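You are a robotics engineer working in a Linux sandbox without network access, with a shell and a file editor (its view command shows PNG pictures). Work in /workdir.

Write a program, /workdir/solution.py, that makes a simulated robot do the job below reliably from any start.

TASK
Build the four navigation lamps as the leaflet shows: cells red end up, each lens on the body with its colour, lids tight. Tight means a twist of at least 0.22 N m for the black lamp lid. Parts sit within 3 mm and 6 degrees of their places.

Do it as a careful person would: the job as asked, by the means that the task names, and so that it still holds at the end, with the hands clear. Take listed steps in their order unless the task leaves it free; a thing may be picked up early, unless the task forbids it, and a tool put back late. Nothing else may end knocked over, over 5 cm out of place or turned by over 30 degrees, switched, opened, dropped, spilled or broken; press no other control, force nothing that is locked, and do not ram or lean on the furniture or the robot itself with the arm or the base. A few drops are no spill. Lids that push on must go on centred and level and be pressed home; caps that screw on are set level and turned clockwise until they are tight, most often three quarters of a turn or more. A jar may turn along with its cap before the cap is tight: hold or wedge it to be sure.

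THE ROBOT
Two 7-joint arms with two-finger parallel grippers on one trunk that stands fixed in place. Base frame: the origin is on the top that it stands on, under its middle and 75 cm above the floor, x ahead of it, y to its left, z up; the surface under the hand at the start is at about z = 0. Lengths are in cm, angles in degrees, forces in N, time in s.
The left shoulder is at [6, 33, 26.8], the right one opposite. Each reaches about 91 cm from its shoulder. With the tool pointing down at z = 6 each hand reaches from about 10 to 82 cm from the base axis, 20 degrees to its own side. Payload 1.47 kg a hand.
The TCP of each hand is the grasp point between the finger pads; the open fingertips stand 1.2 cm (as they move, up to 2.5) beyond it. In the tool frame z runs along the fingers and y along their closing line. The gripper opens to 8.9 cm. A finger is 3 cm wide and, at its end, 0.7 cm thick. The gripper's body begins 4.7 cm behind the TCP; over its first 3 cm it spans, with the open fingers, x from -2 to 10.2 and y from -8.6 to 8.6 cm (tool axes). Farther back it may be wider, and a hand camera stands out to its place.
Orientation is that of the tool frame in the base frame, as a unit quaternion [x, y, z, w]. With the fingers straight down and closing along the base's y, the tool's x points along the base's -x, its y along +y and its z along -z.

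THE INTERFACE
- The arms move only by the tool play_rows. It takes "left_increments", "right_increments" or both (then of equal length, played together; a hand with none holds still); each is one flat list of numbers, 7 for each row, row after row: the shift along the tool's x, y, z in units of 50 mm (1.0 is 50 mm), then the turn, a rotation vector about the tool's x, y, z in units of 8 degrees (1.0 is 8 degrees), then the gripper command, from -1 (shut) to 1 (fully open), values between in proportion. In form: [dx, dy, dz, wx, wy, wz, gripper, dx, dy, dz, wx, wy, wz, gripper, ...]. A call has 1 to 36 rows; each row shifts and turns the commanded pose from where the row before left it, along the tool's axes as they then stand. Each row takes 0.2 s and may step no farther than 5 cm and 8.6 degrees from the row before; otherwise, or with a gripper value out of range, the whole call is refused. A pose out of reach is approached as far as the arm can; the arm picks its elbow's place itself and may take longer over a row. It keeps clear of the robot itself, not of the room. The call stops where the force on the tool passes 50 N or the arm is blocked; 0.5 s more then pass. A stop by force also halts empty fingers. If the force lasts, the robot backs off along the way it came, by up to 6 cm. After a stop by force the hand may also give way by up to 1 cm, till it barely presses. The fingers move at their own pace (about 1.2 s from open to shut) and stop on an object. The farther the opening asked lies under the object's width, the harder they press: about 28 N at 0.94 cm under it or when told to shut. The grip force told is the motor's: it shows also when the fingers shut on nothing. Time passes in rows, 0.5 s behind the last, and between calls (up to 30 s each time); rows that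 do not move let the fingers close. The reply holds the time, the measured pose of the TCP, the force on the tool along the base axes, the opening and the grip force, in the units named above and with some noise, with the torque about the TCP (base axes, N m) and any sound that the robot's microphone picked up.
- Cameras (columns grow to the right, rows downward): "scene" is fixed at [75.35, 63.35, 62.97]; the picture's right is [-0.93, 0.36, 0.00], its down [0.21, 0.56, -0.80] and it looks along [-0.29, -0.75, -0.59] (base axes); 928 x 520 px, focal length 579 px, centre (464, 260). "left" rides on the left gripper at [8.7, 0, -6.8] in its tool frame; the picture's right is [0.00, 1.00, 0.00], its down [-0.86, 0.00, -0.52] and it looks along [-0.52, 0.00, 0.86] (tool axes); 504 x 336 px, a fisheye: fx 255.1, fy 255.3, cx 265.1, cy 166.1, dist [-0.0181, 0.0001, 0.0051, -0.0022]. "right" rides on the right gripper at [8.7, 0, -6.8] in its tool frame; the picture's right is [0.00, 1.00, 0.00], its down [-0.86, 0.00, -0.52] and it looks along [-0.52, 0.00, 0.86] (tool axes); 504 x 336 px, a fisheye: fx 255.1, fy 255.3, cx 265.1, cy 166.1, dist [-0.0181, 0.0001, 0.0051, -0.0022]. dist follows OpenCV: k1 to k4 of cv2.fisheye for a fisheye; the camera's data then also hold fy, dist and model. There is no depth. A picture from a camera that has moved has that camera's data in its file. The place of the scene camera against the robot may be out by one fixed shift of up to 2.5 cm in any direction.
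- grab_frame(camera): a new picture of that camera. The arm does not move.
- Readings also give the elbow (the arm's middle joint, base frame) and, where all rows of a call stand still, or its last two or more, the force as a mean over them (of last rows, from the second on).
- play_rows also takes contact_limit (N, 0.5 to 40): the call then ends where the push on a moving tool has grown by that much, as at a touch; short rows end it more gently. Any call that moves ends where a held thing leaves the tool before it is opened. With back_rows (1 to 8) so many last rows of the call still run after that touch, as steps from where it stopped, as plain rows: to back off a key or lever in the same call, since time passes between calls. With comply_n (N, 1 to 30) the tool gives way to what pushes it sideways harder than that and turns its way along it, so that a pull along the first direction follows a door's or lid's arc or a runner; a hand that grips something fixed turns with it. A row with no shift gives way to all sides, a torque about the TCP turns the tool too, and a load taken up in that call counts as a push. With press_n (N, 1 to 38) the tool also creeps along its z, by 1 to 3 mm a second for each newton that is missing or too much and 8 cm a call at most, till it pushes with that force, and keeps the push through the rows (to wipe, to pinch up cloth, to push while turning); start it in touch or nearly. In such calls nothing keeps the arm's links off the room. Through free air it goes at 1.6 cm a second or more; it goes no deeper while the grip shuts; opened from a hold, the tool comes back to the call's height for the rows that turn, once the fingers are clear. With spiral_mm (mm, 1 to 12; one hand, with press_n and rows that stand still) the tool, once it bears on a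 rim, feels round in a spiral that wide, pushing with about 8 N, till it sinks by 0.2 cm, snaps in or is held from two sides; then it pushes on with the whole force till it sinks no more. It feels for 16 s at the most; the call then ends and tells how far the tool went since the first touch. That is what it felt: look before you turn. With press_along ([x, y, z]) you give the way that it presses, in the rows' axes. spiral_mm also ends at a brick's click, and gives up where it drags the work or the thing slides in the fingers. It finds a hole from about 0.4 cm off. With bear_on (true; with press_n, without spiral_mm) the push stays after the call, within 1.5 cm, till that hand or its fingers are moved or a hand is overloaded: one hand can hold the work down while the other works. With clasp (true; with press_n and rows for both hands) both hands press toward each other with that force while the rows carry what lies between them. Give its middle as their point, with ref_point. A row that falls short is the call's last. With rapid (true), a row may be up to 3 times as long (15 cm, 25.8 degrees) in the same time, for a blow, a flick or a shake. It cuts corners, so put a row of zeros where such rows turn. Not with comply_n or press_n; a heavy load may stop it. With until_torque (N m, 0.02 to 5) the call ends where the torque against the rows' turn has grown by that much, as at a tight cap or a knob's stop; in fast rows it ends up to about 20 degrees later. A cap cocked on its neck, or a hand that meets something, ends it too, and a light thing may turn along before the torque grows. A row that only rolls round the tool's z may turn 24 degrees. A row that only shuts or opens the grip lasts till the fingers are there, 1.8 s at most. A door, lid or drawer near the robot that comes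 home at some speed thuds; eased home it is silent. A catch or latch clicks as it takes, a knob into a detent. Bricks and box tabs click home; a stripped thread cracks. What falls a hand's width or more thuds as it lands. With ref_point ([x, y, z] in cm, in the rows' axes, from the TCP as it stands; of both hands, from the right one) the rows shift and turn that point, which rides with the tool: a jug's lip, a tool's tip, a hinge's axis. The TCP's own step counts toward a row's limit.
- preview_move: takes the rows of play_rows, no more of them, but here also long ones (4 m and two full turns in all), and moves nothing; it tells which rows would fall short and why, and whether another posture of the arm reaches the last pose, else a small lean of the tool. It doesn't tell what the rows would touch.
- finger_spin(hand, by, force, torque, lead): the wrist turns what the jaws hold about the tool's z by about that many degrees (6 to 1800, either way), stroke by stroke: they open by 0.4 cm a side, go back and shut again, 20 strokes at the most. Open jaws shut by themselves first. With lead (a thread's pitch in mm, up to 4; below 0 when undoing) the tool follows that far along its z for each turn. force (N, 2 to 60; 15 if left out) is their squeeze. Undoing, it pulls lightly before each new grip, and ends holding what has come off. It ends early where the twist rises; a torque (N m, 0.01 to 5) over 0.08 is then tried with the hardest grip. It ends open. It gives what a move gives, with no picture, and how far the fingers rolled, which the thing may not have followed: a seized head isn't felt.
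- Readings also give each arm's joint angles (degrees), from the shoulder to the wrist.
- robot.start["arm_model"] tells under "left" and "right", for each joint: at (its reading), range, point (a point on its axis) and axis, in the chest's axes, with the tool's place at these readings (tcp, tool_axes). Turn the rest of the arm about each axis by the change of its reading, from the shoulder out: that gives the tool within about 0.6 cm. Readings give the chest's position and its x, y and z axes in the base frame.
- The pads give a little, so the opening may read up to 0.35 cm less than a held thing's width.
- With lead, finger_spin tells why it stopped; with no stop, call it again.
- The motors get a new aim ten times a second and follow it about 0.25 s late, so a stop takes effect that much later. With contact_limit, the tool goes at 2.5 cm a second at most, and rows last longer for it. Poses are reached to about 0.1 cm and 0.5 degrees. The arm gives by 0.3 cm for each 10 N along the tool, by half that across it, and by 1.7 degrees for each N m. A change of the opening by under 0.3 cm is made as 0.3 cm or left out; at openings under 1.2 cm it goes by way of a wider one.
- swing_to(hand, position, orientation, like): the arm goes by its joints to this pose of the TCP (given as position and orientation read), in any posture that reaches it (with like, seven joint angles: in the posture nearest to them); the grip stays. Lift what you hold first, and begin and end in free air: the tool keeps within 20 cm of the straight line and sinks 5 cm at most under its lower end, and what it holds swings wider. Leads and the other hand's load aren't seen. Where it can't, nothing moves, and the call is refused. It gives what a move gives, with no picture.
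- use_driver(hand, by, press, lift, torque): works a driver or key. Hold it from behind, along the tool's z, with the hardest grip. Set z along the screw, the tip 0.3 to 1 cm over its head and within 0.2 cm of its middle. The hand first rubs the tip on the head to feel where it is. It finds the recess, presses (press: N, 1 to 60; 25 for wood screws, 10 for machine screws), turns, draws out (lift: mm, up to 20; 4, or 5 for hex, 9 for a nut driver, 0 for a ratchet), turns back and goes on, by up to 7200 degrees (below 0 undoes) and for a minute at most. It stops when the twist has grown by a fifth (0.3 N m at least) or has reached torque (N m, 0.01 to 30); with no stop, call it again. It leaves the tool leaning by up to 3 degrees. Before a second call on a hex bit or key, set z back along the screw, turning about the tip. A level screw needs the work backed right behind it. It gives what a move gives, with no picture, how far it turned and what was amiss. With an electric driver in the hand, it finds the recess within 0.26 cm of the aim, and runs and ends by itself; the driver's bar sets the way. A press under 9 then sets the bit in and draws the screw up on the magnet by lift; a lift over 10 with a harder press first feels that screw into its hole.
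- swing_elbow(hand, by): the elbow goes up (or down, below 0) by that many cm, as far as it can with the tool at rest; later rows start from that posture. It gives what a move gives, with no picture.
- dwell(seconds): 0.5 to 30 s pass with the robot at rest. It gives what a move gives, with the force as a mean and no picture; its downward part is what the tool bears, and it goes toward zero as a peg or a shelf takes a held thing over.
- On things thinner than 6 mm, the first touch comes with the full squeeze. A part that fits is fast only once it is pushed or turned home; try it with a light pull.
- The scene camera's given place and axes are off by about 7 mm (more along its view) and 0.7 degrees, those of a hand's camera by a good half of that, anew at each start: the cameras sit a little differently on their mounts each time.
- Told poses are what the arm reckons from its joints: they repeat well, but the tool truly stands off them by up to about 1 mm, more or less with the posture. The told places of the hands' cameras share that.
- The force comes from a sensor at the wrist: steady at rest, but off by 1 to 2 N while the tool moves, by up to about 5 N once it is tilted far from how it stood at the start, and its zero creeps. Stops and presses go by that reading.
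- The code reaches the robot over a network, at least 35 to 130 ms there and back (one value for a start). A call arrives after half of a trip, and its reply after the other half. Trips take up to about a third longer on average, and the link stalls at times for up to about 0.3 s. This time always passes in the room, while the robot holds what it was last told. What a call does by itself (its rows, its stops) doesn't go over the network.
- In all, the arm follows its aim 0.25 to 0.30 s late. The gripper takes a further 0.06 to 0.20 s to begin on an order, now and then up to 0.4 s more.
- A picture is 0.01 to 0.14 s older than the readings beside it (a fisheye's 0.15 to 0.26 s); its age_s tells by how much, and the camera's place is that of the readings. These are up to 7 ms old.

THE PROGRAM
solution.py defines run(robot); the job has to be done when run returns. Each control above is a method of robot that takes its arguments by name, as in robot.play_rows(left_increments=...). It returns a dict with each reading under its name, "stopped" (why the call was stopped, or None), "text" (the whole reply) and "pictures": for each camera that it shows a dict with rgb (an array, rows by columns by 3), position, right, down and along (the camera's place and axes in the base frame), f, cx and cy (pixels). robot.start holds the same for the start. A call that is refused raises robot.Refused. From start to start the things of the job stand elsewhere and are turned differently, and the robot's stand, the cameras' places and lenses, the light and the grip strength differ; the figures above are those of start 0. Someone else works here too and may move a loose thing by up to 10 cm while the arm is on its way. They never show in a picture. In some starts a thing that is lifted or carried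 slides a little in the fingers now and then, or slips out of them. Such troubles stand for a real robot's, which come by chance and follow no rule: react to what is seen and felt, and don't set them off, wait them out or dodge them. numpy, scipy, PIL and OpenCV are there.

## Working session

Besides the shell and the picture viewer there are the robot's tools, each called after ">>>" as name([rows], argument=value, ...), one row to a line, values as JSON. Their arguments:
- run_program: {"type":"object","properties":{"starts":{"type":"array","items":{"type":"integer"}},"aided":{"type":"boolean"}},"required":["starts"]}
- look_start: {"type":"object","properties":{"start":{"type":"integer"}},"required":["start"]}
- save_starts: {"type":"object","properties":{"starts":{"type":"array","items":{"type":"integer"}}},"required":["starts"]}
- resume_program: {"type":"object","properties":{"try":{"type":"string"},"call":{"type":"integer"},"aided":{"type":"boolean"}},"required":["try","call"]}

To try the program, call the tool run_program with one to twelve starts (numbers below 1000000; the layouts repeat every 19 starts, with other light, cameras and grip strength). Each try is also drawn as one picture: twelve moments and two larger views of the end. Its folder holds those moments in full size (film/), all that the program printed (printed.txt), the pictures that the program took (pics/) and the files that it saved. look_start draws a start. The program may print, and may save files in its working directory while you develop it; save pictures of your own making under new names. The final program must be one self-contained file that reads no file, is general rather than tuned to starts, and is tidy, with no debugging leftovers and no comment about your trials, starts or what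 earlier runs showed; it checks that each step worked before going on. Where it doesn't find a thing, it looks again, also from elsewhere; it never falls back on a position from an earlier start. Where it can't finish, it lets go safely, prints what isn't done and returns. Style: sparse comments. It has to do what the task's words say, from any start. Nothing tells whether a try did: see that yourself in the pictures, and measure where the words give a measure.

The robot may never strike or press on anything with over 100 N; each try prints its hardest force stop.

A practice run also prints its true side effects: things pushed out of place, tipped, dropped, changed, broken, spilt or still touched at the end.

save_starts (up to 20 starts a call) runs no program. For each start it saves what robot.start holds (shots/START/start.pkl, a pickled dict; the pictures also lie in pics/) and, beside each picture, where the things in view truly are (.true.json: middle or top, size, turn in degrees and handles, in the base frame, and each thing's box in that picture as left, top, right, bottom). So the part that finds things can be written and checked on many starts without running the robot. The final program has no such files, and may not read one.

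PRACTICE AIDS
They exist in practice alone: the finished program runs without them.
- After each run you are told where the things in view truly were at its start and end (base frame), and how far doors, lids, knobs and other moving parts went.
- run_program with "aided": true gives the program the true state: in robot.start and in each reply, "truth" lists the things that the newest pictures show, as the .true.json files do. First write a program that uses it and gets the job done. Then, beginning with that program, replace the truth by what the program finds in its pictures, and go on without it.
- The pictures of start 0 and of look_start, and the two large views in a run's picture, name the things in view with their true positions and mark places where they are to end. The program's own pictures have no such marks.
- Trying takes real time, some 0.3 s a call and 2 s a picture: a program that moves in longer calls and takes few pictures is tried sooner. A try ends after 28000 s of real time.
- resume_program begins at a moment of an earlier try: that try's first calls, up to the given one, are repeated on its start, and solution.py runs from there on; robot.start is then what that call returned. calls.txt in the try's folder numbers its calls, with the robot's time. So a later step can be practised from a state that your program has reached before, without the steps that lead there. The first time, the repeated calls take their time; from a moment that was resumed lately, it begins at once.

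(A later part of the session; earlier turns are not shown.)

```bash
    bite = part.shape.bite / 2
    aside = 0.0 if room - 1.5 * sin > bite * cos else np.clip(pitch / 25, -1, 1)
    bite = min(bite, (room - (1.5 - abs(aside)) * sin) / cos)
    return Pose(pinch - axes @ (-aside, 0, fingertip(2 * part.radius) - bite), axes)


def lean_of(held):
    """The pitch of the tool at which the held part is upright."""
    return float(np.degrees(np.arctan2(held.axis[0], -held.axis[2])))


def resting_pitch(held):
    """The pitch at which to set the held part down, and whether it is upright then."""
    lean = lean_of(held)
    return (lean, True) if -42 < lean < 63 else (lean - 90 * np.sign(lean), False)


def holding(held, foot, yaw):
    """The pose of the hand that has the held part upright, or else on its side, above this point."""
    pitch, upright = resting_pitch(held)
    axes = pointing_down(foot, yaw, pitch).axes
    axis = axes @ held.axis
    axes = tipping(axis, UP if upright else axis * (1, 1, 0)) @ axes
    return Pose(foot + (held.height / 2 if upright else held.radius) * UP - axes @ held.centre, axes)


def cruising(pose, held=None):
    """The pose raised till the fingers and their load clear the posts."""
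    low = -2.5 * pose.axes[2, 2] + 1.5 * abs(pose.axes[2, 0]) + 3.0 * abs(pose.axes[2, 1])
    if held:
        load = held.to_world(Pose(np.zeros(3), pose.axes))
        low = max(low, load.drop - load.centre[2])
    return at_height(pose, max(CRUISE + low, pose.at[2]))


def seat_point(rack, seat):
    return rack.spot(*seat[1:]) + SHAPES[seat[0]].seat * UP


def fits_directly(held):
    centred = held.kind != "lid" or abs(held.centre[0]) < 0.5
    return centred and abs(lean_of(held)) < MOST_LEAN[held.kind]


def grasps(bench, arms, parts, seat, relief=None):
    """Ways to take one of the parts with a view to that seat, cheapest first."""
    options, reliefs = [], {}
    for part in parts:
        upright, lying = part.axis[2] > 0.75, abs(part.axis[2]) <= 0.75
        along = np.degrees(np.arctan2(part.axis[1], part.axis[0]))
        for pitch in (0, 12, -12, 24, -24) if upright else (0, -35, 52, 60):
            for yaw in (along, along + 180) if lying else range(0, 360, 30 if pitch else 15):
                pose = grasp_pose(part, yaw, pitch)
                held = part.to_tool(pose)
                rest, stands = resting_pitch(held)
                if not -42 < rest < 63:
                    continue
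                cost = abs(pitch) / 8 * upright + 6 * abs(pose.axes[2, 1])
                for arm in arms:
                    onward = DETOUR * (1 if stands else 2.5)
                    if fits_directly(held):
                        there = arm.azimuth(Pose(seat_point(bench.rack, seat), DOWN)) + (180 if pitch >= 0 else 0)
                        onward = min(onward, arm.stretch(cruising(holding(held, seat_point(bench.rack, seat), there), held)))
                    reach = max(arm.stretch(cruising(pose, held)) - arm.stretch(pose), 0)
                    if onward + reach + arm.stretch(pose) < HOPELESS:
                        total = cost + onward + reach + arm.strain(pose) + 1.5 * (arm is not arms[0])
                        options += [(total + 2 * (gap < 1), Grasp(arm, part, pose, 2 * part.radius + gap)) for gap in (1.8, 0.9)]

    def crowding(grasp):
        if grasp.part not in reliefs:
            reliefs[grasp.part] = relief or Relief(bench, bench.solids(grasp.part))
        return reliefs[grasp.part].crowding(grasp.pose, grasp.opening)

    return cheapest_first(options, crowding)


def seatings(bench, arm, seat):
    """Yaws at which the arm may put its load into that seat, best first."""
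    rack, held, foot = bench.rack, arm.held, seat_point(bench.rack, seat)
    if not fits_directly(held):
        return iter(())
    relief = Relief(bench, [s for s in bench.solids() if np.linalg.norm((s.centre - rack.spot(seat[1]))[:2]) > 2])
    now, options = arm.bearing(arm.aim), []
    for yaw in (rack.yaw, rack.yaw + 180) if held.kind == "cell" else range(0, 360, 15):
        pose = cruising(holding(held, foot, yaw), held)
        if held.kind == "lid":
            options.append((arm.stretch(pose) + abs(arm.bearing(pose) - 130) / 30 + HOPELESS * (arm.bearing(pose) > 145), yaw))
        else:
            options.append((arm.strain(pose) + abs(arm.bearing(pose) - now) / 200, yaw))
    return (yaw for cost, yaw in cheapest_first(options, lambda y: relief.crowding(holding(held, foot, y), 2 * held.radius + 1.4))
            if cost < 2 * DETOUR)


def resting_places(bench, arm, arms, seat):
    """Poses in which to set the load down on a free, level spot, so as to take it better from there."""
    held, relief = arm.held, Relief(bench, bench.solids())
    size = max(held.radius, 0 if resting_pitch(held)[1] else held.height / 2)
    ground = bench.ground
    level = cv2.dilate(relief.height, disc(size + 1.5)) - cv2.erode(ground, disc(size + 1.5)) < 0.05
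    roomy = cv2.dilate(relief.height, disc(size + 3.5)) < PLATE_TOP + 0.3
    inland = cv2.erode(bench.free.astype(np.uint8), disc(size + 4.0), borderValue=0) > 0
    spots = (GRID + ground[..., None] * UP)[::8, ::8][(level & roomy & inland)[::8, ::8]]
    target = seat_point(bench.rack, seat)
    taker = min(arms, key=lambda a: a.stretch(cruising(Pose(target, DOWN))))
    if arm.stretch(Pose(target * (1, 1, 0) + 19 * UP, DOWN)) < 4:
        taker = arm

    def awkwardness(spot):
        hand = Pose(spot + 12 * UP, DOWN)
        return arm.stretch(hand) + taker.stretch(hand) + (np.linalg.norm(spot - arm.aim.at) + np.linalg.norm(spot - target)) / 20

    options = []
    for spot in sorted(spots, key=awkwardness)[:60]:
        for yaw in range(0, 360, 30):
            pose = holding(held, spot, yaw)
            options.append((awkwardness(spot) + arm.strain(pose) + arm.stretch(cruising(pose, held)), pose))

    def onward(pose):
        part = held.to_world(pose)
        cost = relief.crowding(pose, 2 * held.radius + 1.4)
        if part.axis[2] < 0.75 and cost < DETOUR:
            cost += next(grasps(bench, [arm], [part], seat, relief), (HOPELESS,))[0] - DETOUR
        return cost

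    return (pose for _, pose in cheapest_first(options, onward))
E
cat > src/e_job.py <<'E'


# ---------------------------------------------------------------- the job

# Viewpoints of the left hand (x, y, z, yaw, pitch); the right hand takes their mirror images.
SURVEY = ((38, 42, 26, 180, 0), (34, 32, 26, 110, 10), (54, 42, 25, -100, 10), (64, 32, 23, 180, 10),
          (58, 20, 25, 90, 10), (44, 18, 25, 60, 0), (50, 6, 24, 170, 0))
LID_TORQUE = 0.36


class GiveUp(Exception):
    pass


class Job:
    def __init__(self, robot):
        self.robot = robot
        self.arms = [Arm(robot, "right"), Arm(robot, "left")]
        self.bench = Bench([arm.shoulder for arm in self.arms])
        self.rack = self.bench.rack
        self.tight = set()

    # ---- getting about

    def use(self, arm):
        """The arm at work is the first of the two; the other one waits at its own side."""
        if arm is not self.arms[0]:
            self.park(self.arms[0])
            self.arms.reverse()

    def park(self, arm):
        self.travel(arm, arm.facing((40, 43 * arm.sign, 26)), rest=0)

    def route(self, arm, goal):
        """Waypoints up, across and down that keep the hand and its load above all on the way."""
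        relief, points = Relief(self.bench, self.bench.solids()), hand_points(round(max(arm.opening, arm.width), 1))
        if arm.held:
            points = np.concatenate([points, arm.held.rims()])
        start, end = cruising(arm.aim, arm.held), cruising(goal, arm.held)
        for _ in range(3):
            across = arm.path([start, end], 2.5)[len(arm.path([start], 2.5)) - 1:]
            lack = max(relief.depth(pose, points)[-1] for pose in across) + 0.5
            if lack <= 0:
                break
            start, end = (at_height(p, max(p.at[2], min(start.at[2], end.at[2]) + lack + 1.0)) for p in (start, end))
        return [start] * (2 if start.at[2] > arm.aim.at[2] + 0.5 else 0) + [end] * (2 if end.at[2] > goal.at[2] + 0.5 else 0) + [goal]

    def travel(self, arm, goal, rest=2):
        arm.raise_elbow()
        return arm.go(*self.route(arm, goal), rest=rest)

    def view(self, arm, pose):
        self.travel(arm, pose)
        return arm.look()

    # ---- finding things

    def sweep(self, arm, twist=0):
        self.use(arm)
        arm.opening = WIDE
        return [self.view(arm, pointing_down((x, y * arm.sign, z), (yaw + twist) * arm.sign, pitch))
                for x, y, z, yaw, pitch in SURVEY]

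    def calibrate(self, arm, shots):
        """Finds the rack, and on it the camera's colour cast and the error of its mount."""
        if self.rack.search(shots, known=self.rack.colours[0] is not None) < 0.4:
            return []
        close = [self.view(arm, arm.facing(self.rack.origin + z * UP, bearing * arm.sign, pitch))
                 for bearing, z, pitch in ((110, 15.5, 0), (35, 17, 20), (-35, 16, -15), (-110, 15.5, 0))]
        self.rack.balance(close)
        if self.rack.fit(close + shots[-1:], (8, 6, 4, 3, 2, 1.5, 1.5), calibrate=True) < 0.7:
            arm.camera.__init__()
            return []
        self.rack.read_colours(close)
        return close

    def survey(self):
        self.park(self.arms[1])
        shots = []
        for arm in list(self.arms):
            for twist in (0, 25, -10):
                wide = self.sweep(arm, twist)
                close = self.calibrate(arm, wide)
                if close:
                    break
            else:
                raise GiveUp("the rack was not found")
            shots += wide + close
        self.bench.map_ground(shots)
        self.bench.spot_wanted(shots)
        self.bench.map_holder(shots)

    def look_round(self, arm, point):
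        """Pictures of a place from three sides."""
        self.use(arm)
        arm.opening = WIDE
        point = np.array([np.clip(point[0], 34, 66), np.clip(point[1], -48, 48), 22.0])
        while arm.stretch(Pose(point, DOWN)) > 1 and np.linalg.norm(point - arm.shoulder) > 40:
            point -= unit(point - arm.shoulder) * (1, 1, 0)
        first = np.sign(arm.bearing(arm.aim)) or 1
        poses = [arm.facing(point, bearing * first) for bearing in (110, 0, -110)]
        return [self.view(arm, shifted(pose, 2.0 * pose.axes[:, 0])) for pose in poses]

    def search_near(self, arm, point):
        shots = self.look_round(arm, point)
        if np.linalg.norm((point - self.rack.origin)[:2]) < 16:
            self.find_rack(arm, shots)
        self.bench.forget_gone(shots)
        self.bench.spot_wanted(shots, np.linalg.norm(GRID[..., :2] - point[:2], axis=-1) < 24)

    def search_all(self, twist):
        shots = [shot for arm in list(self.arms) for shot in self.sweep(arm, twist)]
        self.bench.forget_gone(shots)
        self.bench.spot_wanted(shots)

    def sight_rack(self, shots, reaches=(4, 2.5, 1.5, 1.5)):
        before = self.rack.origin, self.rack.yaw
        if self.rack.fit(shots, reaches) > 0.62:
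            return True
        self.rack.origin, self.rack.yaw = before
        return False

    def find_rack(self, arm, shots):
        before = self.rack.origin, self.rack.yaw
        for attempt in range(3):
            if self.sight_rack(shots):
                return
            if self.rack.search(shots, known=True) > 0.3 and self.sight_rack(shots, (8, 6, 4, 3, 2, 1.5)):
                return
            self.rack.origin, self.rack.yaw = before
            shots = shots[-3:] + [self.view(arm, arm.facing(before[0] * (1, 1, 0) + (-4, 0, 24 + attempt), bearing))
                                  for bearing in (-90 + 20 * attempt, 20 * attempt, 90)]
        raise GiveUp("the rack was lost from sight")

    # ---- handling

    def refine(self, part, shots):
        """The part's pose from fresh pictures, or None if it isn't there."""
        solids = self.bench.solids(part)
        new, agree = fit_part(part, shots, solids, fine=(3.0, 2.0, 1.5, 1.5), shift=0.3, tilt=5.0)
        if agree < 0.6 and len(shots) > 1:
            new, agree = locate(part, shots, solids)
        if agree < 0.45 or min(likeness(new, [shot], solids)[0] for shot in shots) < 0.25:
            return None
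        if angle(new.axis, UP) < 2.5:
            new = fit_part(new.moved(new.centre, UP), shots, solids, fine=(1.5, 1.5), tilt=0.01)[0]
        part.centre, part.axis = new.centre, new.axis
        return part

    def take(self, grasp):
        """Looks at the part from two sides, then grips it and lifts it; tells whether it is in the hand."""
        arm, part, pose, arm.opening = grasp
        planned = replace(part)
        side = -np.sign(arm.bearing(pose) - arm.bearing(arm.aim)) or 1
        side *= 1 if abs(arm.bearing(pose) + 70 * side) < 125 else -1
        over = cruising(Pose(part.centre, DOWN)).at
        aside = arm.facing(over, arm.bearing(pose) + 70 * side)
        if arm.stretch(aside) > 3.5:
            aside = cruising(Pose(pose.at, turn(pose.axes[:, 2], -50 * side) @ pose.axes))
        shots = [self.view(arm, aside)]
        gone = self.bench.forget_gone(shots)
        if gone:
            self.search_near(arm, gone[0].centre)
            return False
        back = shifted(pose, (frame_of(part)[1][2] + 4.0 - pose.at[2] + 2.5) * UP)
        shots.append(self.view(arm, back))
        if not self.refine(part, shots):
            self.lose(arm, part)
            return False
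        if np.linalg.norm(part.centre - planned.centre) > 0.6 or angle(part.axis, planned.axis) > 9:
            return False
        tilt = tipping(planned.axis, part.axis)
        pose = Pose(part.centre + tilt @ (pose.at - planned.centre), tilt @ pose.axes)
        arm.go(shifted(pose, (part.shape.bite + 1.3) * UP))
        arm.go(pose, step=0.5, rest=2, contact_limit=4)
        if arm.pose.at[2] > pose.at[2] + 0.45:
            self.mark_obstacle(arm, part)
            arm.go(back)
            return False
        shots.append(arm.look())
        before = part.centre
        if not self.refine(part, shots) or np.linalg.norm(part.centre - before) > 0.35:
            arm.go(back)
            self.lose(arm, part)
            return False
        arm.grip(0.0)
        if abs(arm.width - 2 * part.radius) > 0.3:
            arm.grip(grasp.opening)
            arm.go(back)
            self.lose(arm, part)
            return False
        held = part.to_tool(arm.pose)
        arm.held = held.moved(held.centre * (1, 0, 1), held.axis * (1, 0, 1))
        self.bench.parts.remove(part)
        arm.go(shifted(arm.aim, 2.5 * UP), step=1.5)
        return self.still_held(arm)

    def mark_obstacle(self, arm, part):
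        """Something under a finger stopped the hand: later grasps keep away from there."""
        for side in (-1, 1):
            tip = arm.pose.at + arm.pose.axes @ (0, side * (arm.width / 2 + 0.4), fingertip(arm.width))
            self.bench.bumps.append(column(tip, 0.3, 0.0, tip[2]))

    def lose(self, arm, part):
        self.bench.parts.remove(part)
        self.search_near(arm, part.centre)

    def still_held(self, arm):
        if arm.width > 2 * arm.held.radius - 0.5 and not (arm.stopped and "left the" in arm.stopped):
            return True
        where, arm.held = arm.pose.at, None
        arm.opening = 0.0
        arm.go(cruising(arm.aim))
        self.search_near(arm, where)
        return False

    def check_hold(self, arm, shot):
        """Measures how the load sits in the fingers; tells whether it has moved there."""
        was, shot.load = shot.load, None
        solids, frame = self.bench.solids(), arm.pose.axes
        now, agree = fit_part(was, [shot], solids, (), (2.0, 1.5, 1.5), (0.03, 0.05, 0.04), (0.3, 0.4, 0.3), frame)
        free, better = max((fit_part(was.moved(was.centre + drop * frame[:, 2]), [shot], solids, coarse, (3.0, 2.0, 1.5, 1.5),
                                     (0.5, 0.05, 0.5), (1.0, 15.0, 1.0), frame)
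                            for drop, coarse in ((0.0, ()), (0.3, (12, 8, 5, 3)))), key=lambda fit: fit[1])
        slid = better > agree + 0.12
        shot.load = free if slid else now
        arm.held = shot.load.to_tool(arm.pose)
        return slid

    def let_go(self, arm, rise):
        arm.grip(2 * arm.held.radius + 1.3)
        part, arm.held = arm.held.to_world(arm.pose), None
        arm.go(shifted(arm.aim, rise * UP), step=2.5, rest=2)
        return part

    def set_down(self, arm, seat):
        """Puts the load on a free spot, from where it can be taken anew."""
        places = itertools.islice(resting_places(self.bench, arm, self.arms, seat), 0, 60, 3)
        pose = next((p for p in places if arm.reaches(cruising(arm.aim, arm.held), cruising(p, arm.held), p)), None)
        if pose is None:
            raise GiveUp(f"there was no place for the {arm.held.name}")
        foot, yaw = arm.held.to_world(pose), swing_and_yaw(pose.axes)[1]
        foot = foot.centre - foot.drop * UP
        self.travel(arm, shifted(pose, 2.0 * UP))
        if not self.still_held(arm):
            return
        if self.check_hold(arm, arm.look()):
            pose = holding(arm.held, foot, yaw)
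            arm.go(shifted(pose, 2.0 * UP))
        arm.go(shifted(pose, 0.6 * UP), step=1.5)
        arm.go(shifted(pose, -0.4 * UP), step=0.2, contact_limit=2.5)
        part = self.let_go(arm, 4.0)
        self.bench.parts.append(part)

    def push_home(self, arm, pose):
        """Lowers the load into its seat; gives how far it stayed above that pose."""
        shape = arm.held.shape
        above = shifted(pose, (shape.entry - shape.seat + 0.7) * UP)
        arm.go(above, step=2.0, rest=2)
        miss = (above.at - arm.pose.at) * (1, 1, 0)
        pose = shifted(pose, miss * (np.linalg.norm(miss) > 0.04))
        arm.go(shifted(pose, (shape.entry - shape.seat + 0.4) * UP), shifted(pose, -0.2 * UP), step=0.35, contact_limit=5)
        return arm.pose.at[2] - pose.at[2]

    def feel_home(self, arm, pose):
        """Searches for the seat by touch; gives how far the load then stays above that pose."""
        down = [float(v) for v in -UP @ arm.aim.axes]
        arm.play([arm.row()] * 3, press_n=7, spiral_mm=4, press_along=down)
        return arm.pose.at[2] - pose.at[2]

    def insert(self, arm, seat):
        """Puts the load into its seat; the load stays in the hand if that can't be done from this grip."""
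        kind = seat[0]
        for attempt in range(4):
            yaw = next((y for y in itertools.islice(seatings(self.bench, arm, seat), 3)
                        for pose in [holding(arm.held, seat_point(self.rack, seat), y)]
                        if arm.reaches(cruising(arm.aim, arm.held), cruising(pose, arm.held), pose)), None)
            if yaw is None:
                return
            self.travel(arm, cruising(holding(arm.held, seat_point(self.rack, seat), yaw), arm.held))
            if not self.still_held(arm):
                return
            shot = arm.look()
            slid = self.check_hold(arm, shot)
            if not self.sight_rack([shot]):
                self.find_rack(arm, [shot])
                continue
            if slid and attempt < 3:
                continue
            pose = holding(arm.held, seat_point(self.rack, seat), self.rack.yaw + 180 * round((yaw - self.rack.yaw) / 180)
                           if kind == "cell" else yaw)
            arm.go(cruising(pose, arm.held))
            short, allowed = self.push_home(arm, pose), {"lens": 0.22, "lid": 0.8}.get(kind, 0.8)
            if short > allowed and self.still_held(arm):
                short = self.feel_home(arm, pose)
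            if not arm.held or not self.still_held(arm):
                return
            if short <= allowed:
                break
            arm.go(cruising(arm.aim, arm.held), step=2.0)
        else:
            return
        if kind == "lid":
            self.screw(arm, seat)
        part = self.let_go(arm, 4.0)
        self.confirm(arm, seat, part)

    def screw(self, arm, seat):
        """Turns the lid down in long strokes, then tightens it."""
        free, turned = 2 * arm.held.radius + 1.0, 0.0
        for stroke in range(3):
            rows = int((arm.bearing(arm.pose) + 150) / 24)
            axis = [float(v) for v in (self.rack.spot(seat[1]) - arm.pose.at) * (1, 1, 0) @ arm.pose.axes]
            start = arm.bearing(arm.pose)
            arm.play([arm.row(spin=(0, 0, 24))] * rows, press_n=2.5, until_torque=0.3)
            turned += start - arm.bearing(arm.pose)
            early = arm.stopped
            arm.grip(free)
            height = seat_point(self.rack, seat)[2] + arm.held.height / 2 + arm.held.centre[2] + max(0.3 - turned / 3600, 0)
            arm.go(Pose(self.rack.spot(seat[1]) * (1, 1, 0) + height * UP, tipping(arm.aim.axes[:, 2], -UP) @ arm.aim.axes))
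            back = (140 if stroke < 2 and not early else 70) - arm.bearing(arm.pose)
            rows = int(abs(back) / 23) + 1
            aim = Pose(arm.aim.at, turn(UP, back) @ arm.aim.axes)
            arm.play([arm.row(spin=(0, 0, -back / rows))] * rows, aim)
            if early or stroke == 2:
                break
            arm.grip(0.0)
        for attempt in range(2):
            arm.read(self.robot.finger_spin(hand=arm.side, by=1200 - turned + 300, force=30, torque=LID_TORQUE, lead=1.0))
            turned += arm.reply["fingers rolled"]
            if "torque" in arm.reply["text"].split("stopped")[-1][:80]:
                self.tight.add(seat)
                break

    def confirm(self, arm, seat, part):
        """Checks in a picture that the part sits in its seat."""
        shot = arm.look()
        self.rack.filled[seat] = part.colour
        self.sight_rack([shot])
        want = self.rack.seated(seat)
        solids = [s for s in self.rack.solids(seat) if s.radius < 0.5 or seat[0] == "cell" or np.linalg.norm((s.centre - want.centre)[:2]) > 2]
        got, agree = fit_part(want, [shot], solids, fine=(3.0, 2.0, 1.5), shift=0.3, tilt=3.0)
        self.checked = (got.centre - want.centre, angle(got.axis, UP), agree, likeness(got, [shot], solids))

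    def fill(self, seat):
        kind, lamp, _ = seat
        colour = self.rack.colours[lamp] if kind == "lens" else None
        searches = 0
        for _ in range(14):
            parts = [part for part in self.bench.parts if part.kind == kind and colour in (None, part.colour)]
            if not parts:
                if searches == 2:
                    return
                self.search_all(20 * searches)
                searches += 1
                continue
            for _, grasp in itertools.islice(grasps(self.bench, self.arms, parts, seat), 12):
                self.use(grasp.arm)
                if grasp.arm.reaches(cruising(grasp.arm.aim), cruising(grasp.pose), grasp.pose):
                    break
            else:
                return
            arm = grasp.arm
            if self.take(grasp):
                self.insert(arm, seat)
                if arm.held:
                    self.set_down(arm, seat)
            if seat in self.rack.filled:
                return

    def seats(self, kind):
        """The seats for a kind of part, those farthest from these parts first."""
        places = [part.centre for part in self.bench.parts if part.kind == kind] or [self.rack.origin]
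        arm = min(self.arms, key=lambda a: np.linalg.norm(a.shoulder - np.mean(places, 0)))
        seats = [(kind, lamp, side) for lamp in range(4) for side in ((-1, 1) if kind == "cell" else (0,))]
        return sorted(seats, key=lambda seat: -np.linalg.norm(self.rack.spot(*seat[1:]) - arm.shoulder))

    def build(self):
        self.survey()
        for kind in SHAPES:
            for seat in self.seats(kind):
                self.fill(seat)
                if seat not in self.rack.filled:
                    raise GiveUp(f"a {kind} could not be fitted")


def run(robot):
    job = Job(robot)
    try:
        job.build()
    except GiveUp as reason:
        print("Not done:", reason)
    job.park(job.arms[0])
E
cat > src/z_dev.py <<'E'


import pickle, time, traceback
LOG, NOTES = [], []
def note(*a):
    NOTES.append(' '.join(np.array2string(x, precision=2, suppress_small=True) if isinstance(x, np.ndarray) else ('%.2f' % x if isinstance(x, (float, np.floating)) else str(x)) for x in a))
def brief(x):
    if isinstance(x, Part): return '%s%s/%s' % (x.name, np.round(x.centre, 2).tolist(), np.round(x.axis, 3).tolist())
    if isinstance(x, Arm): return x.side
    if isinstance(x, Pose): return 'P%s y%.0f l%.0f' % (np.round(x.at, 2).tolist(), swing_and_yaw(x.axes)[1], angle(x.axes[:, 2], -UP))
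    if isinstance(x, Shot): return 'shot%d' % x.n
    if isinstance(x, (list, tuple)): return '(' + ' '.join(brief(y) for y in x) + ')'
    if isinstance(x, (float, np.floating)): return '%.2f' % x
    if isinstance(x, np.ndarray): return str(np.round(x, 2).tolist())
    return str(x)
CALLS = [0]; DEPTH = [0]; PHASE = ['']
def traced(cls, name):
    f = getattr(cls, name)
    def g(self, *a, **k):
        note(' ' * DEPTH[0] + '>' + name, brief(a)); DEPTH[0] += 1; old = PHASE[0]; PHASE[0] = name
        try: r = f(self, *a, **k)
        finally: DEPTH[0] -= 1; PHASE[0] = old
        if r is not None: note(' ' * DEPTH[0] + '<' + name, brief(r))
        if name == 'confirm' and hasattr(self, 'checked'): note(' ' * DEPTH[0] + ' checked', brief(self.checked))
        if name in ('survey', 'search_near', 'search_all'): note('parts', brief(self.bench.parts), 'wanted', self.bench.wanted())
        return r
    setattr(cls, name, g)
for n in 'survey search_near search_all find_rack refine take mark_obstacle lose check_hold set_down push_home feel_home insert screw confirm fill'.split():
    if hasattr(Job, n): traced(Job, n)
_fit = fit_part
def fit_part(part, shots, *a, **k):
    r = _fit(part, shots, *a, **k)
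    if PHASE[0] in ('check_hold', 'refine', 'confirm'):
        P = shots[-1].pose
        note(' ' * DEPTH[0] + 'fit', brief(r[0].to_tool(P)) if PHASE[0] == 'check_hold' else brief(r[0]), r[1])
    return r
_rfit = Rack.fit
def rfit(self, *a, **k):
    r = _rfit(self, *a, **k); note(' ' * DEPTH[0] + 'rack', self.origin, self.yaw, r); return r
Rack.fit = rfit
_read = Arm.read
def read(self, reply, aim=None):
    r = _read(self, reply, aim)
    note(' ' * DEPTH[0] + '#%d' % CALLS[0], self.side[0], 't%.0f' % reply['time_s'], brief(self.pose), 'err', None if aim is None else self.pose.at - aim.at, 'w', self.width, 'F', self.force, 'el%.0f' % reply[self.side + '_elbow'][2], self.stopped or '',
         [l for l in reply['text'].split('\n') if l and not l.startswith(('left', 'right', 'chest', 'time', 'stopped', 'truth'))] or '')
    return r
Arm.read = read
_look = Arm.look
def look(self):
    s = _look(self); s.n = len(LOG); c = self.camera; job = JOB[0]
    pic = dict(rgb=s.raw.astype(np.uint8), position=s.told, right=s.told_axes[:, 0], down=s.told_axes[:, 1], along=s.told_axes[:, 2], f=s.focal[0], fy=s.focal[1], cx=s.middle[0], cy=s.middle[1], dist=s.dist[:4][::-1])
    pic['rgb'] = CALLS[0]
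    tup = lambda p: p and (p.kind, p.colour, p.centre.copy(), p.axis.copy())
    LOG.append(dict(side=self.side, tag=PHASE[0], pic=pic, pose=tuple(self.pose), w=self.width, truth=TRUTH[0], cam=(c.shift, c.twist, c.gains), held=tup(self.held),
                    rack=(job.rack.origin, job.rack.yaw, list(job.rack.colours), dict(job.rack.filled)), parts=[tup(p) for p in job.bench.parts]))
    note(' ' * DEPTH[0] + '#%d' % CALLS[0], 'shot%d' % s.n)
    return s
Arm.look = look
JOB, TRUTH = [None], [None]
_init = Job.__init__
def init(self, robot): JOB[0] = self; _init(self, robot)
Job.__init__ = init
class Counting:
    def __init__(s, r): s.r = r; s.start = r.start; s.Refused = r.Refused
    def __getattr__(s, n):
        f = getattr(s.r, n)
        def g(**k):
            CALLS[0] += 1
            try: r = f(**k)
            except s.Refused as e: note('REFUSED', n, e); raise
            if n == 'grab_frame': TRUTH[0] = r.get('truth')
            if n == 'preview_move' and 'every row is in reach' not in r: note('preview', r['text'][:200])
            return r
        return g
_run = run
def run(robot):
    try: _run(Counting(robot))
    except Exception: traceback.print_exc(); note(traceback.format_exc())
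    open('notes.txt', 'w').write('\n'.join(NOTES) + '\n'); pickle.dump(LOG, open('log.pkl', 'wb')); np.save('ground.npy', JOB[0].bench.ground)
    T = '\n'.join(NOTES)
    print('filled', len(JOB[0].rack.filled), 'tight', len(JOB[0].tight), {n: T.count('>' + n) for n in 'take search_near search_all find_rack mark_obstacle set_down push_home feel_home'.split()}, 'cpu %.0f' % time.process_time())
E
python - <<'E'
s=open('/workdir/src/b_world.py').read()
s=s.replace("self.bases, self.rack, self.parts = bases, Rack(), []","self.bases, self.rack, self.parts, self.bumps = bases, Rack(), [], []").replace("[solid.rims() for solid in solids]","[solid.rims() for solid in solids + bench.bumps]")
open('/workdir/src/b_world.py','w').write(s)
E
cat > mk.sh <<'E'
#!/bin/sh
# usage: mk.sh [final] ; builds solution.py
cd /workdir; F="src/a_core.py src/b_vision.py src/b_world.py src/c_arm.py src/d_plan.py src/e_job.py"
if [ "$1" = final ]; then cat $F > solution.py; else cat $F src/z_dev.py $1 > solution.py; fi
python -c "import solution" && rm -rf __pycache__
E
chmod +x mk.sh; ./mk.sh
cat > plan_t.py <<'E'
from dev import *
import glob,time,types
L=lib('a_core','b_vision','b_world','c_arm','d_plan','e_job')
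st=pickle.load(open('shots/0/start.pkl','rb'))
for run in sorted(glob.glob('runs/01[23]_*')):
    S,racks=cached(L,run); A=S['left']+S['right']
    job=L.Job(types.SimpleNamespace(start=st)); b=job.bench; job.rack=b.rack=racks['right']; b.map_ground(A); b.spot_wanted(A); b.map_holder(A)
    t=time.time(); o=[]
    for kind in L.SHAPES:
        for seat in job.seats(kind):
            for k in range(4):
                col=b.rack.colours[seat[1]] if kind=='lens' else None
                P=[p for p in b.parts if p.kind==kind and col in (None,p.colour)]
                c,g=next(L.grasps(b,job.arms,P,seat)); a=g.arm
                if a is not job.arms[0]: job.arms.reverse()
                a.aim=g.pose; a.held=g.part.to_tool(g.pose); b.parts.remove(g.part)
                y=next(L.seatings(b,a,seat),None); o.append('%s%s%.0f'%(kind[:2],a.side[0].upper(),c)+('/%.0f'%L.lean_of(a.held) if abs(L.lean_of(a.held))>1 else ''))
                if y is not None: b.rack.filled[seat]=g.part.colour; a.held=None; break
                p=next(L.resting_places(b,a,job.arms,seat)); q=a.held.to_world(p); b.parts.append(q); a.held=None; o.append('->(%.0f,%.0f,%s)'%(*q.centre[:2],'up' if q.axis[2]>.7 else '%.0f'%np.degrees(np.arctan2(q.axis[1],q.axis[0]))))
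    print(run[9:],'%.0fs'%(time.time()-t),' '.join(o))
E
python plan_t.py
```

```text
start102 3s ceR0 ceR0 ceR0 ceR0 ceR0 ceR0 ceR0 ceR0 riR0 riR0 riR0 riR2/-12 leR0 leR0 leL2 leL0 liL12 ->(54,12,up) liR2 liL2 liL0 liL0
start103 4s ceR12 ->(46,-8,up) ceL2 ceR14 ->(46,-8,up) ceL3 ceR2 ceR0 ceR0 ceR0 ceR0 ceR0 riR2/-12 riR0 riR0 riR0 leR2/12 leR2/12 leL2 leL0 liL12 ->(50,16,up) liR2 liL2 liL0 liL15/12 ->(62,16,up) liL0
start16 2s ceR0 ceR0 ceR0 ceR0 ceR0 ceR0 ceR0 ceR0 riR0 riR0 riR1 riR2/-12 leR0 leR0 leR0 leR0 liR0 liR0 liL2 liL0
start2 2s ceR0 ceR0 ceR0 ceR0 ceR0 ceR0 ceR0 ceR0 riR0 riR0 riR0 riR2/-12 leR2/12 leR1 leL2 leL0 liL2 liL0 liL0 liL0
start100 2s ceL2 ceL4 ceR5 ceR1 ceR0 ceR0 ceR0 ceR0 riL2 riL0 riR2 riR0 leL2 leL6/-24 leL0 leL0 liL0 liL0 liL0 liL0
start105 3s ceL2 ceL4 ceR2 ceR0 ceR0 ceR0 ceR0 ceR30/142 ->(54,-36,-0) ceR12/55 ->(56,-34,up) ceR0 riL2 riL0 riL1 riR2 leL2 leL0 leL0 leL0 liL0 liL0 liL0 liL0
start106 2s ceR0 ceR0 ceR0 ceR0 ceR0 ceR0 ceR0 ceR0 riR0 riR0 riR2/-12 riL2 leL0 leL0 leL0 leL1 liL0 liL0 liL0 liL0
start108 2s ceR0 ceR0 ceR0 ceR0 ceR0 ceR0 ceR0 ceR30/90 ->(36,-12,90) ceR12/55 ->(38,-10,up) ceR0 riR0 riR0 riR1 riR2/-12 leR1 leL2 leL0 leL0 liL0 liL0 liL0 liL0
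start115 3s ceL2 ceR14 ->(44,-4,up) ceL2 ceR2 ceR0 ceR0 ceR0 ceR0 ceR0 riL2 riL1 riL2 riR2 leR2/12 leL2 leL0 leL0 liL1 liL0 liL0 liL3
start118 2s ceR2 ceR0 ceR0 ceR0 ceR0 ceR0 ceR0 ceR0 riR0 riR0 riR1 riR1 leR2/12 leR1 leL2 leL0 liL3 liL0 liL0 liL0
```

```bash
cd /workdir && cat mk.sh && wc -l src/*.py && cat src/a_core.py
```

```text
#!/bin/sh
# usage: mk.sh [final] ; builds solution.py
cd /workdir; F="src/a_core.py src/b_vision.py src/b_world.py src/c_arm.py src/d_plan.py src/e_job.py"
if [ "$1" = final ]; then cat $F > solution.py; else cat $F src/z_dev.py $1 > solution.py; fi
python -c "import solution" && rm -rf __pycache__
  188 src/a_core.py
  417 src/b_vision.py
  177 src/b_world.py
  138 src/c_arm.py
  164 src/d_plan.py
  393 src/e_job.py
   20 src/x1.py
   23 src/x2.py
   14 src/x3.py
   44 src/x4.py
   31 src/x5.py
   20 src/x6.py
   23 src/x7.py
   45 src/x_base.py
   81 src/z_dev.py
 1778 total
"""Builds the four navigation lamps in the leaflet's order: cells, LED rings, lenses, lids.

Lengths are in cm and angles in degrees. Everything is located with the hand cameras, by fitting
the outlines of cylinders to the pictures; each camera's mount is calibrated on the lamp rack.
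"""
import heapq
import itertools
from collections import namedtuple
from dataclasses import dataclass, replace
from functools import lru_cache

import cv2
import numpy as np
from scipy.ndimage import gaussian_filter1d, maximum_filter
from scipy.spatial.transform import Rotation

UP = np.array([0.0, 0.0, 1.0])
COLOURS = ("red", "green", "yellow", "white")

# seat: height of its foot in the lamp; entry: height at which its foot first meets the lamp;
# bite: how far below its top the fingertips take it; marks: circles on its top (radius, rise).
Shape = namedtuple("Shape", "radius height seat entry bite marks")
SHAPES = {
    "cell": Shape(0.68, 4.88, 2.0, 5.6, 0.95, ((0.24, 0.09),)),
    "ring": Shape(1.89, 1.20, 7.0, 11.0, 0.95, ((0.34, 0.0),)),
    "lens": Shape(2.58, 4.60, 5.2, 5.6, 2.40, ((2.18, -0.08),)),
    "lid": Shape(2.70, 1.20, 9.8, 11.0, 1.00, ()),
}
STOCK = [("lens", colour, 1) for colour in COLOURS] + [("lid", "black", 4), ("ring", "white", 4), ("cell", "blue", 8)]
CELL_RED_FROM = 3.7
BOARD_TOP, HOLDER_TOP, PLATE_TOP = 0.9, 2.4, 1.0

HOLDER_PITCH, HOLDER_RIM = 5.0, 2.6
LEAFLET_SLOPE, LEAFLET_TOP = 1.8, 27.0
STEP = 0.25
GRID = np.stack(np.meshgrid(np.arange(10, 86, STEP), np.arange(-66, 66, STEP), [0.0], indexing="ij"), -1)[:, :, 0]


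def unit(v):
    return v / (np.linalg.norm(v, axis=-1, keepdims=True) + 1e-12)


def turn(axis, degrees):
    return cv2.Rodrigues(unit(np.asarray(axis, float)) * np.radians(degrees))[0]


def angle(a, b):
    return float(np.degrees(np.arccos(np.clip(unit(a) @ unit(b), -1, 1))))


def tipping(a, b):
    """The least rotation that takes direction a to direction b."""
    axis = np.cross(a, b)
    return turn(axis if np.linalg.norm(axis) > 1e-9 else across(a)[0], angle(a, b))


def across(axis):
    u = unit(np.cross(axis, UP if abs(axis[2]) < 0.9 else (0.0, 1.0, 0.0)))
    return u, np.cross(axis, u)


def heading(degrees):
    return np.array([np.cos(np.radians(degrees)), np.sin(np.radians(degrees)), 0.0])


def ramp(x, low, high):
    return np.clip((x - low) / (high - low), 0, 1)


def radials(axis, count):
    u, v = across(axis)
    t = (np.arange(count) + 0.5) * 2 * np.pi / count
    return np.outer(np.cos(t), u) + np.outer(np.sin(t), v)


@dataclass
class Cylinder:
    centre: np.ndarray
    axis: np.ndarray
    radius: float
    height: float

    @property
    def top(self):
        return self.centre + self.axis * self.height / 2

    @property
    def foot(self):
        return self.centre - self.axis * self.height / 2

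    @property
    def drop(self):
        """How far it reaches below its centre."""
        up = min(1.0, abs(self.axis[2]))
        return up * self.height / 2 + np.sqrt(1 - up * up) * self.radius

    def rims(self, count=20):
        out = self.radius * radials(self.axis, count)
        return np.concatenate([self.foot + out, self.top + out])

    def distance(self, points):
        d = points - self.centre
        along = d @ self.axis
        out = np.sqrt(np.maximum((d * d).sum(-1) - along ** 2, 0)) - self.radius
        past = np.abs(along) - self.height / 2
        return np.hypot(np.maximum(out, 0), np.maximum(past, 0)) + np.minimum(np.maximum(out, past), 0)

    def hides(self, points, eye, margin):
        o, d = points - self.centre, eye - points
        oa, da = o @ self.axis, d @ self.axis + 1e-9
        a = (d * d).sum(-1) - da ** 2 + 1e-9
        b = (o * d).sum(-1) - oa * da
        disc = b * b - a * ((o * o).sum(-1) - oa ** 2 - (self.radius + margin) ** 2)
        root = np.sqrt(np.maximum(disc, 0))
        half = self.height / 2 + margin
        t0, t1 = (-half - oa) / da, (half - oa) / da
        enter = np.maximum(np.maximum((-b - root) / a, np.minimum(t0, t1)), 0)
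        leave = np.minimum(np.minimum((-b + root) / a, np.maximum(t0, t1)), 1)
        return (disc > 0) & (enter < leave)


def column(xy, radius, z0, z1):
    return Cylinder(np.array([xy[0], xy[1], (z0 + z1) / 2]), UP, radius, z1 - z0)


@dataclass(eq=False)
class Part(Cylinder):
    """A loose part; its axis points to the end that is up in the finished lamp."""
    kind: str
    colour: str
    __eq__, __hash__ = object.__eq__, object.__hash__

    @staticmethod
    def make(kind, colour, centre, axis=UP):
        shape = SHAPES[kind]
        return Part(np.array(centre, float), np.array(axis, float), shape.radius, shape.height, kind, colour)

    @property
    def shape(self):
        return SHAPES[self.kind]

    @property
    def name(self):
        return f"{self.colour} lens" if self.kind == "lens" else self.kind

    def moved(self, centre, axis=None):
        return replace(self, centre=np.array(centre, float), axis=self.axis if axis is None else unit(axis))

    def to_world(self, pose):
        return self.moved(pose[0] + pose[1] @ self.centre, pose[1] @ self.axis)

    def to_tool(self, pose):
        return self.moved((self.centre - pose[0]) @ pose[1], self.axis @ pose[1])


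def fingertip(opening):
    """How far the fingertips stand beyond the TCP: the fingers swing on 5.5 cm links."""
    return float(np.sqrt(5.5 ** 2 - (opening / 2 - 0.9) ** 2) - 3.0)


def finger_boxes(opening):
    """Boxes (low corner, high corner) round both fingers, in the tool frame."""
    t, y = fingertip(opening), opening / 2
    one = np.array([[[-1.5, y, t - 1.4], [1.5, y + 0.75, t]],
                    [[-1.5, y, t - 4.0], [1.5, y + 1.2, t - 1.4]],
                    [[-1.6, y + 0.1, t - 6.2], [1.6, y + 2.6, t - 3.9]],
                    [[-1.2, y + 1.0, -8.5], [1.2, y + 4.2, t - 5.6]]])
    return np.concatenate([one, np.sort(one * (1, -1, 1), axis=1)])


HAND_BOXES = np.array([[[-2.1, -4.5, -8.0], [2.1, 4.5, -4.7]],
                       [[-3.8, -5.0, -15.0], [3.8, 5.0, -8.0]],
                       [[-5.9, -1.9, -11.8], [-3.8, 1.9, -7.4]],
                       [[7.0, -1.7, -9.2], [10.6, 1.7, -4.7]],
                       [[3.8, -0.8, -13.5], [8.0, 0.8, -8.5]],
                       [[-4.6, -4.6, -29.0], [4.6, 4.6, -15.0]]])


@lru_cache(maxsize=None)
def hand_points(opening):
    """Points all over the outside of the hand, in the tool frame."""
    points = []
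    for boxes, gap in ((finger_boxes(opening), 0.6), (HAND_BOXES + [[-0.4], [0.4]], 1.4)):
        for low, high in boxes:
            lattice = np.meshgrid(*[np.linspace(a, b, int((b - a) / gap) + 2) for a, b in zip(low, high)])
            lattice = np.stack(lattice, -1).reshape(-1, 3)
            points.append(lattice[((lattice == low) | (lattice == high)).any(1)])
    return np.concatenate(points)
```

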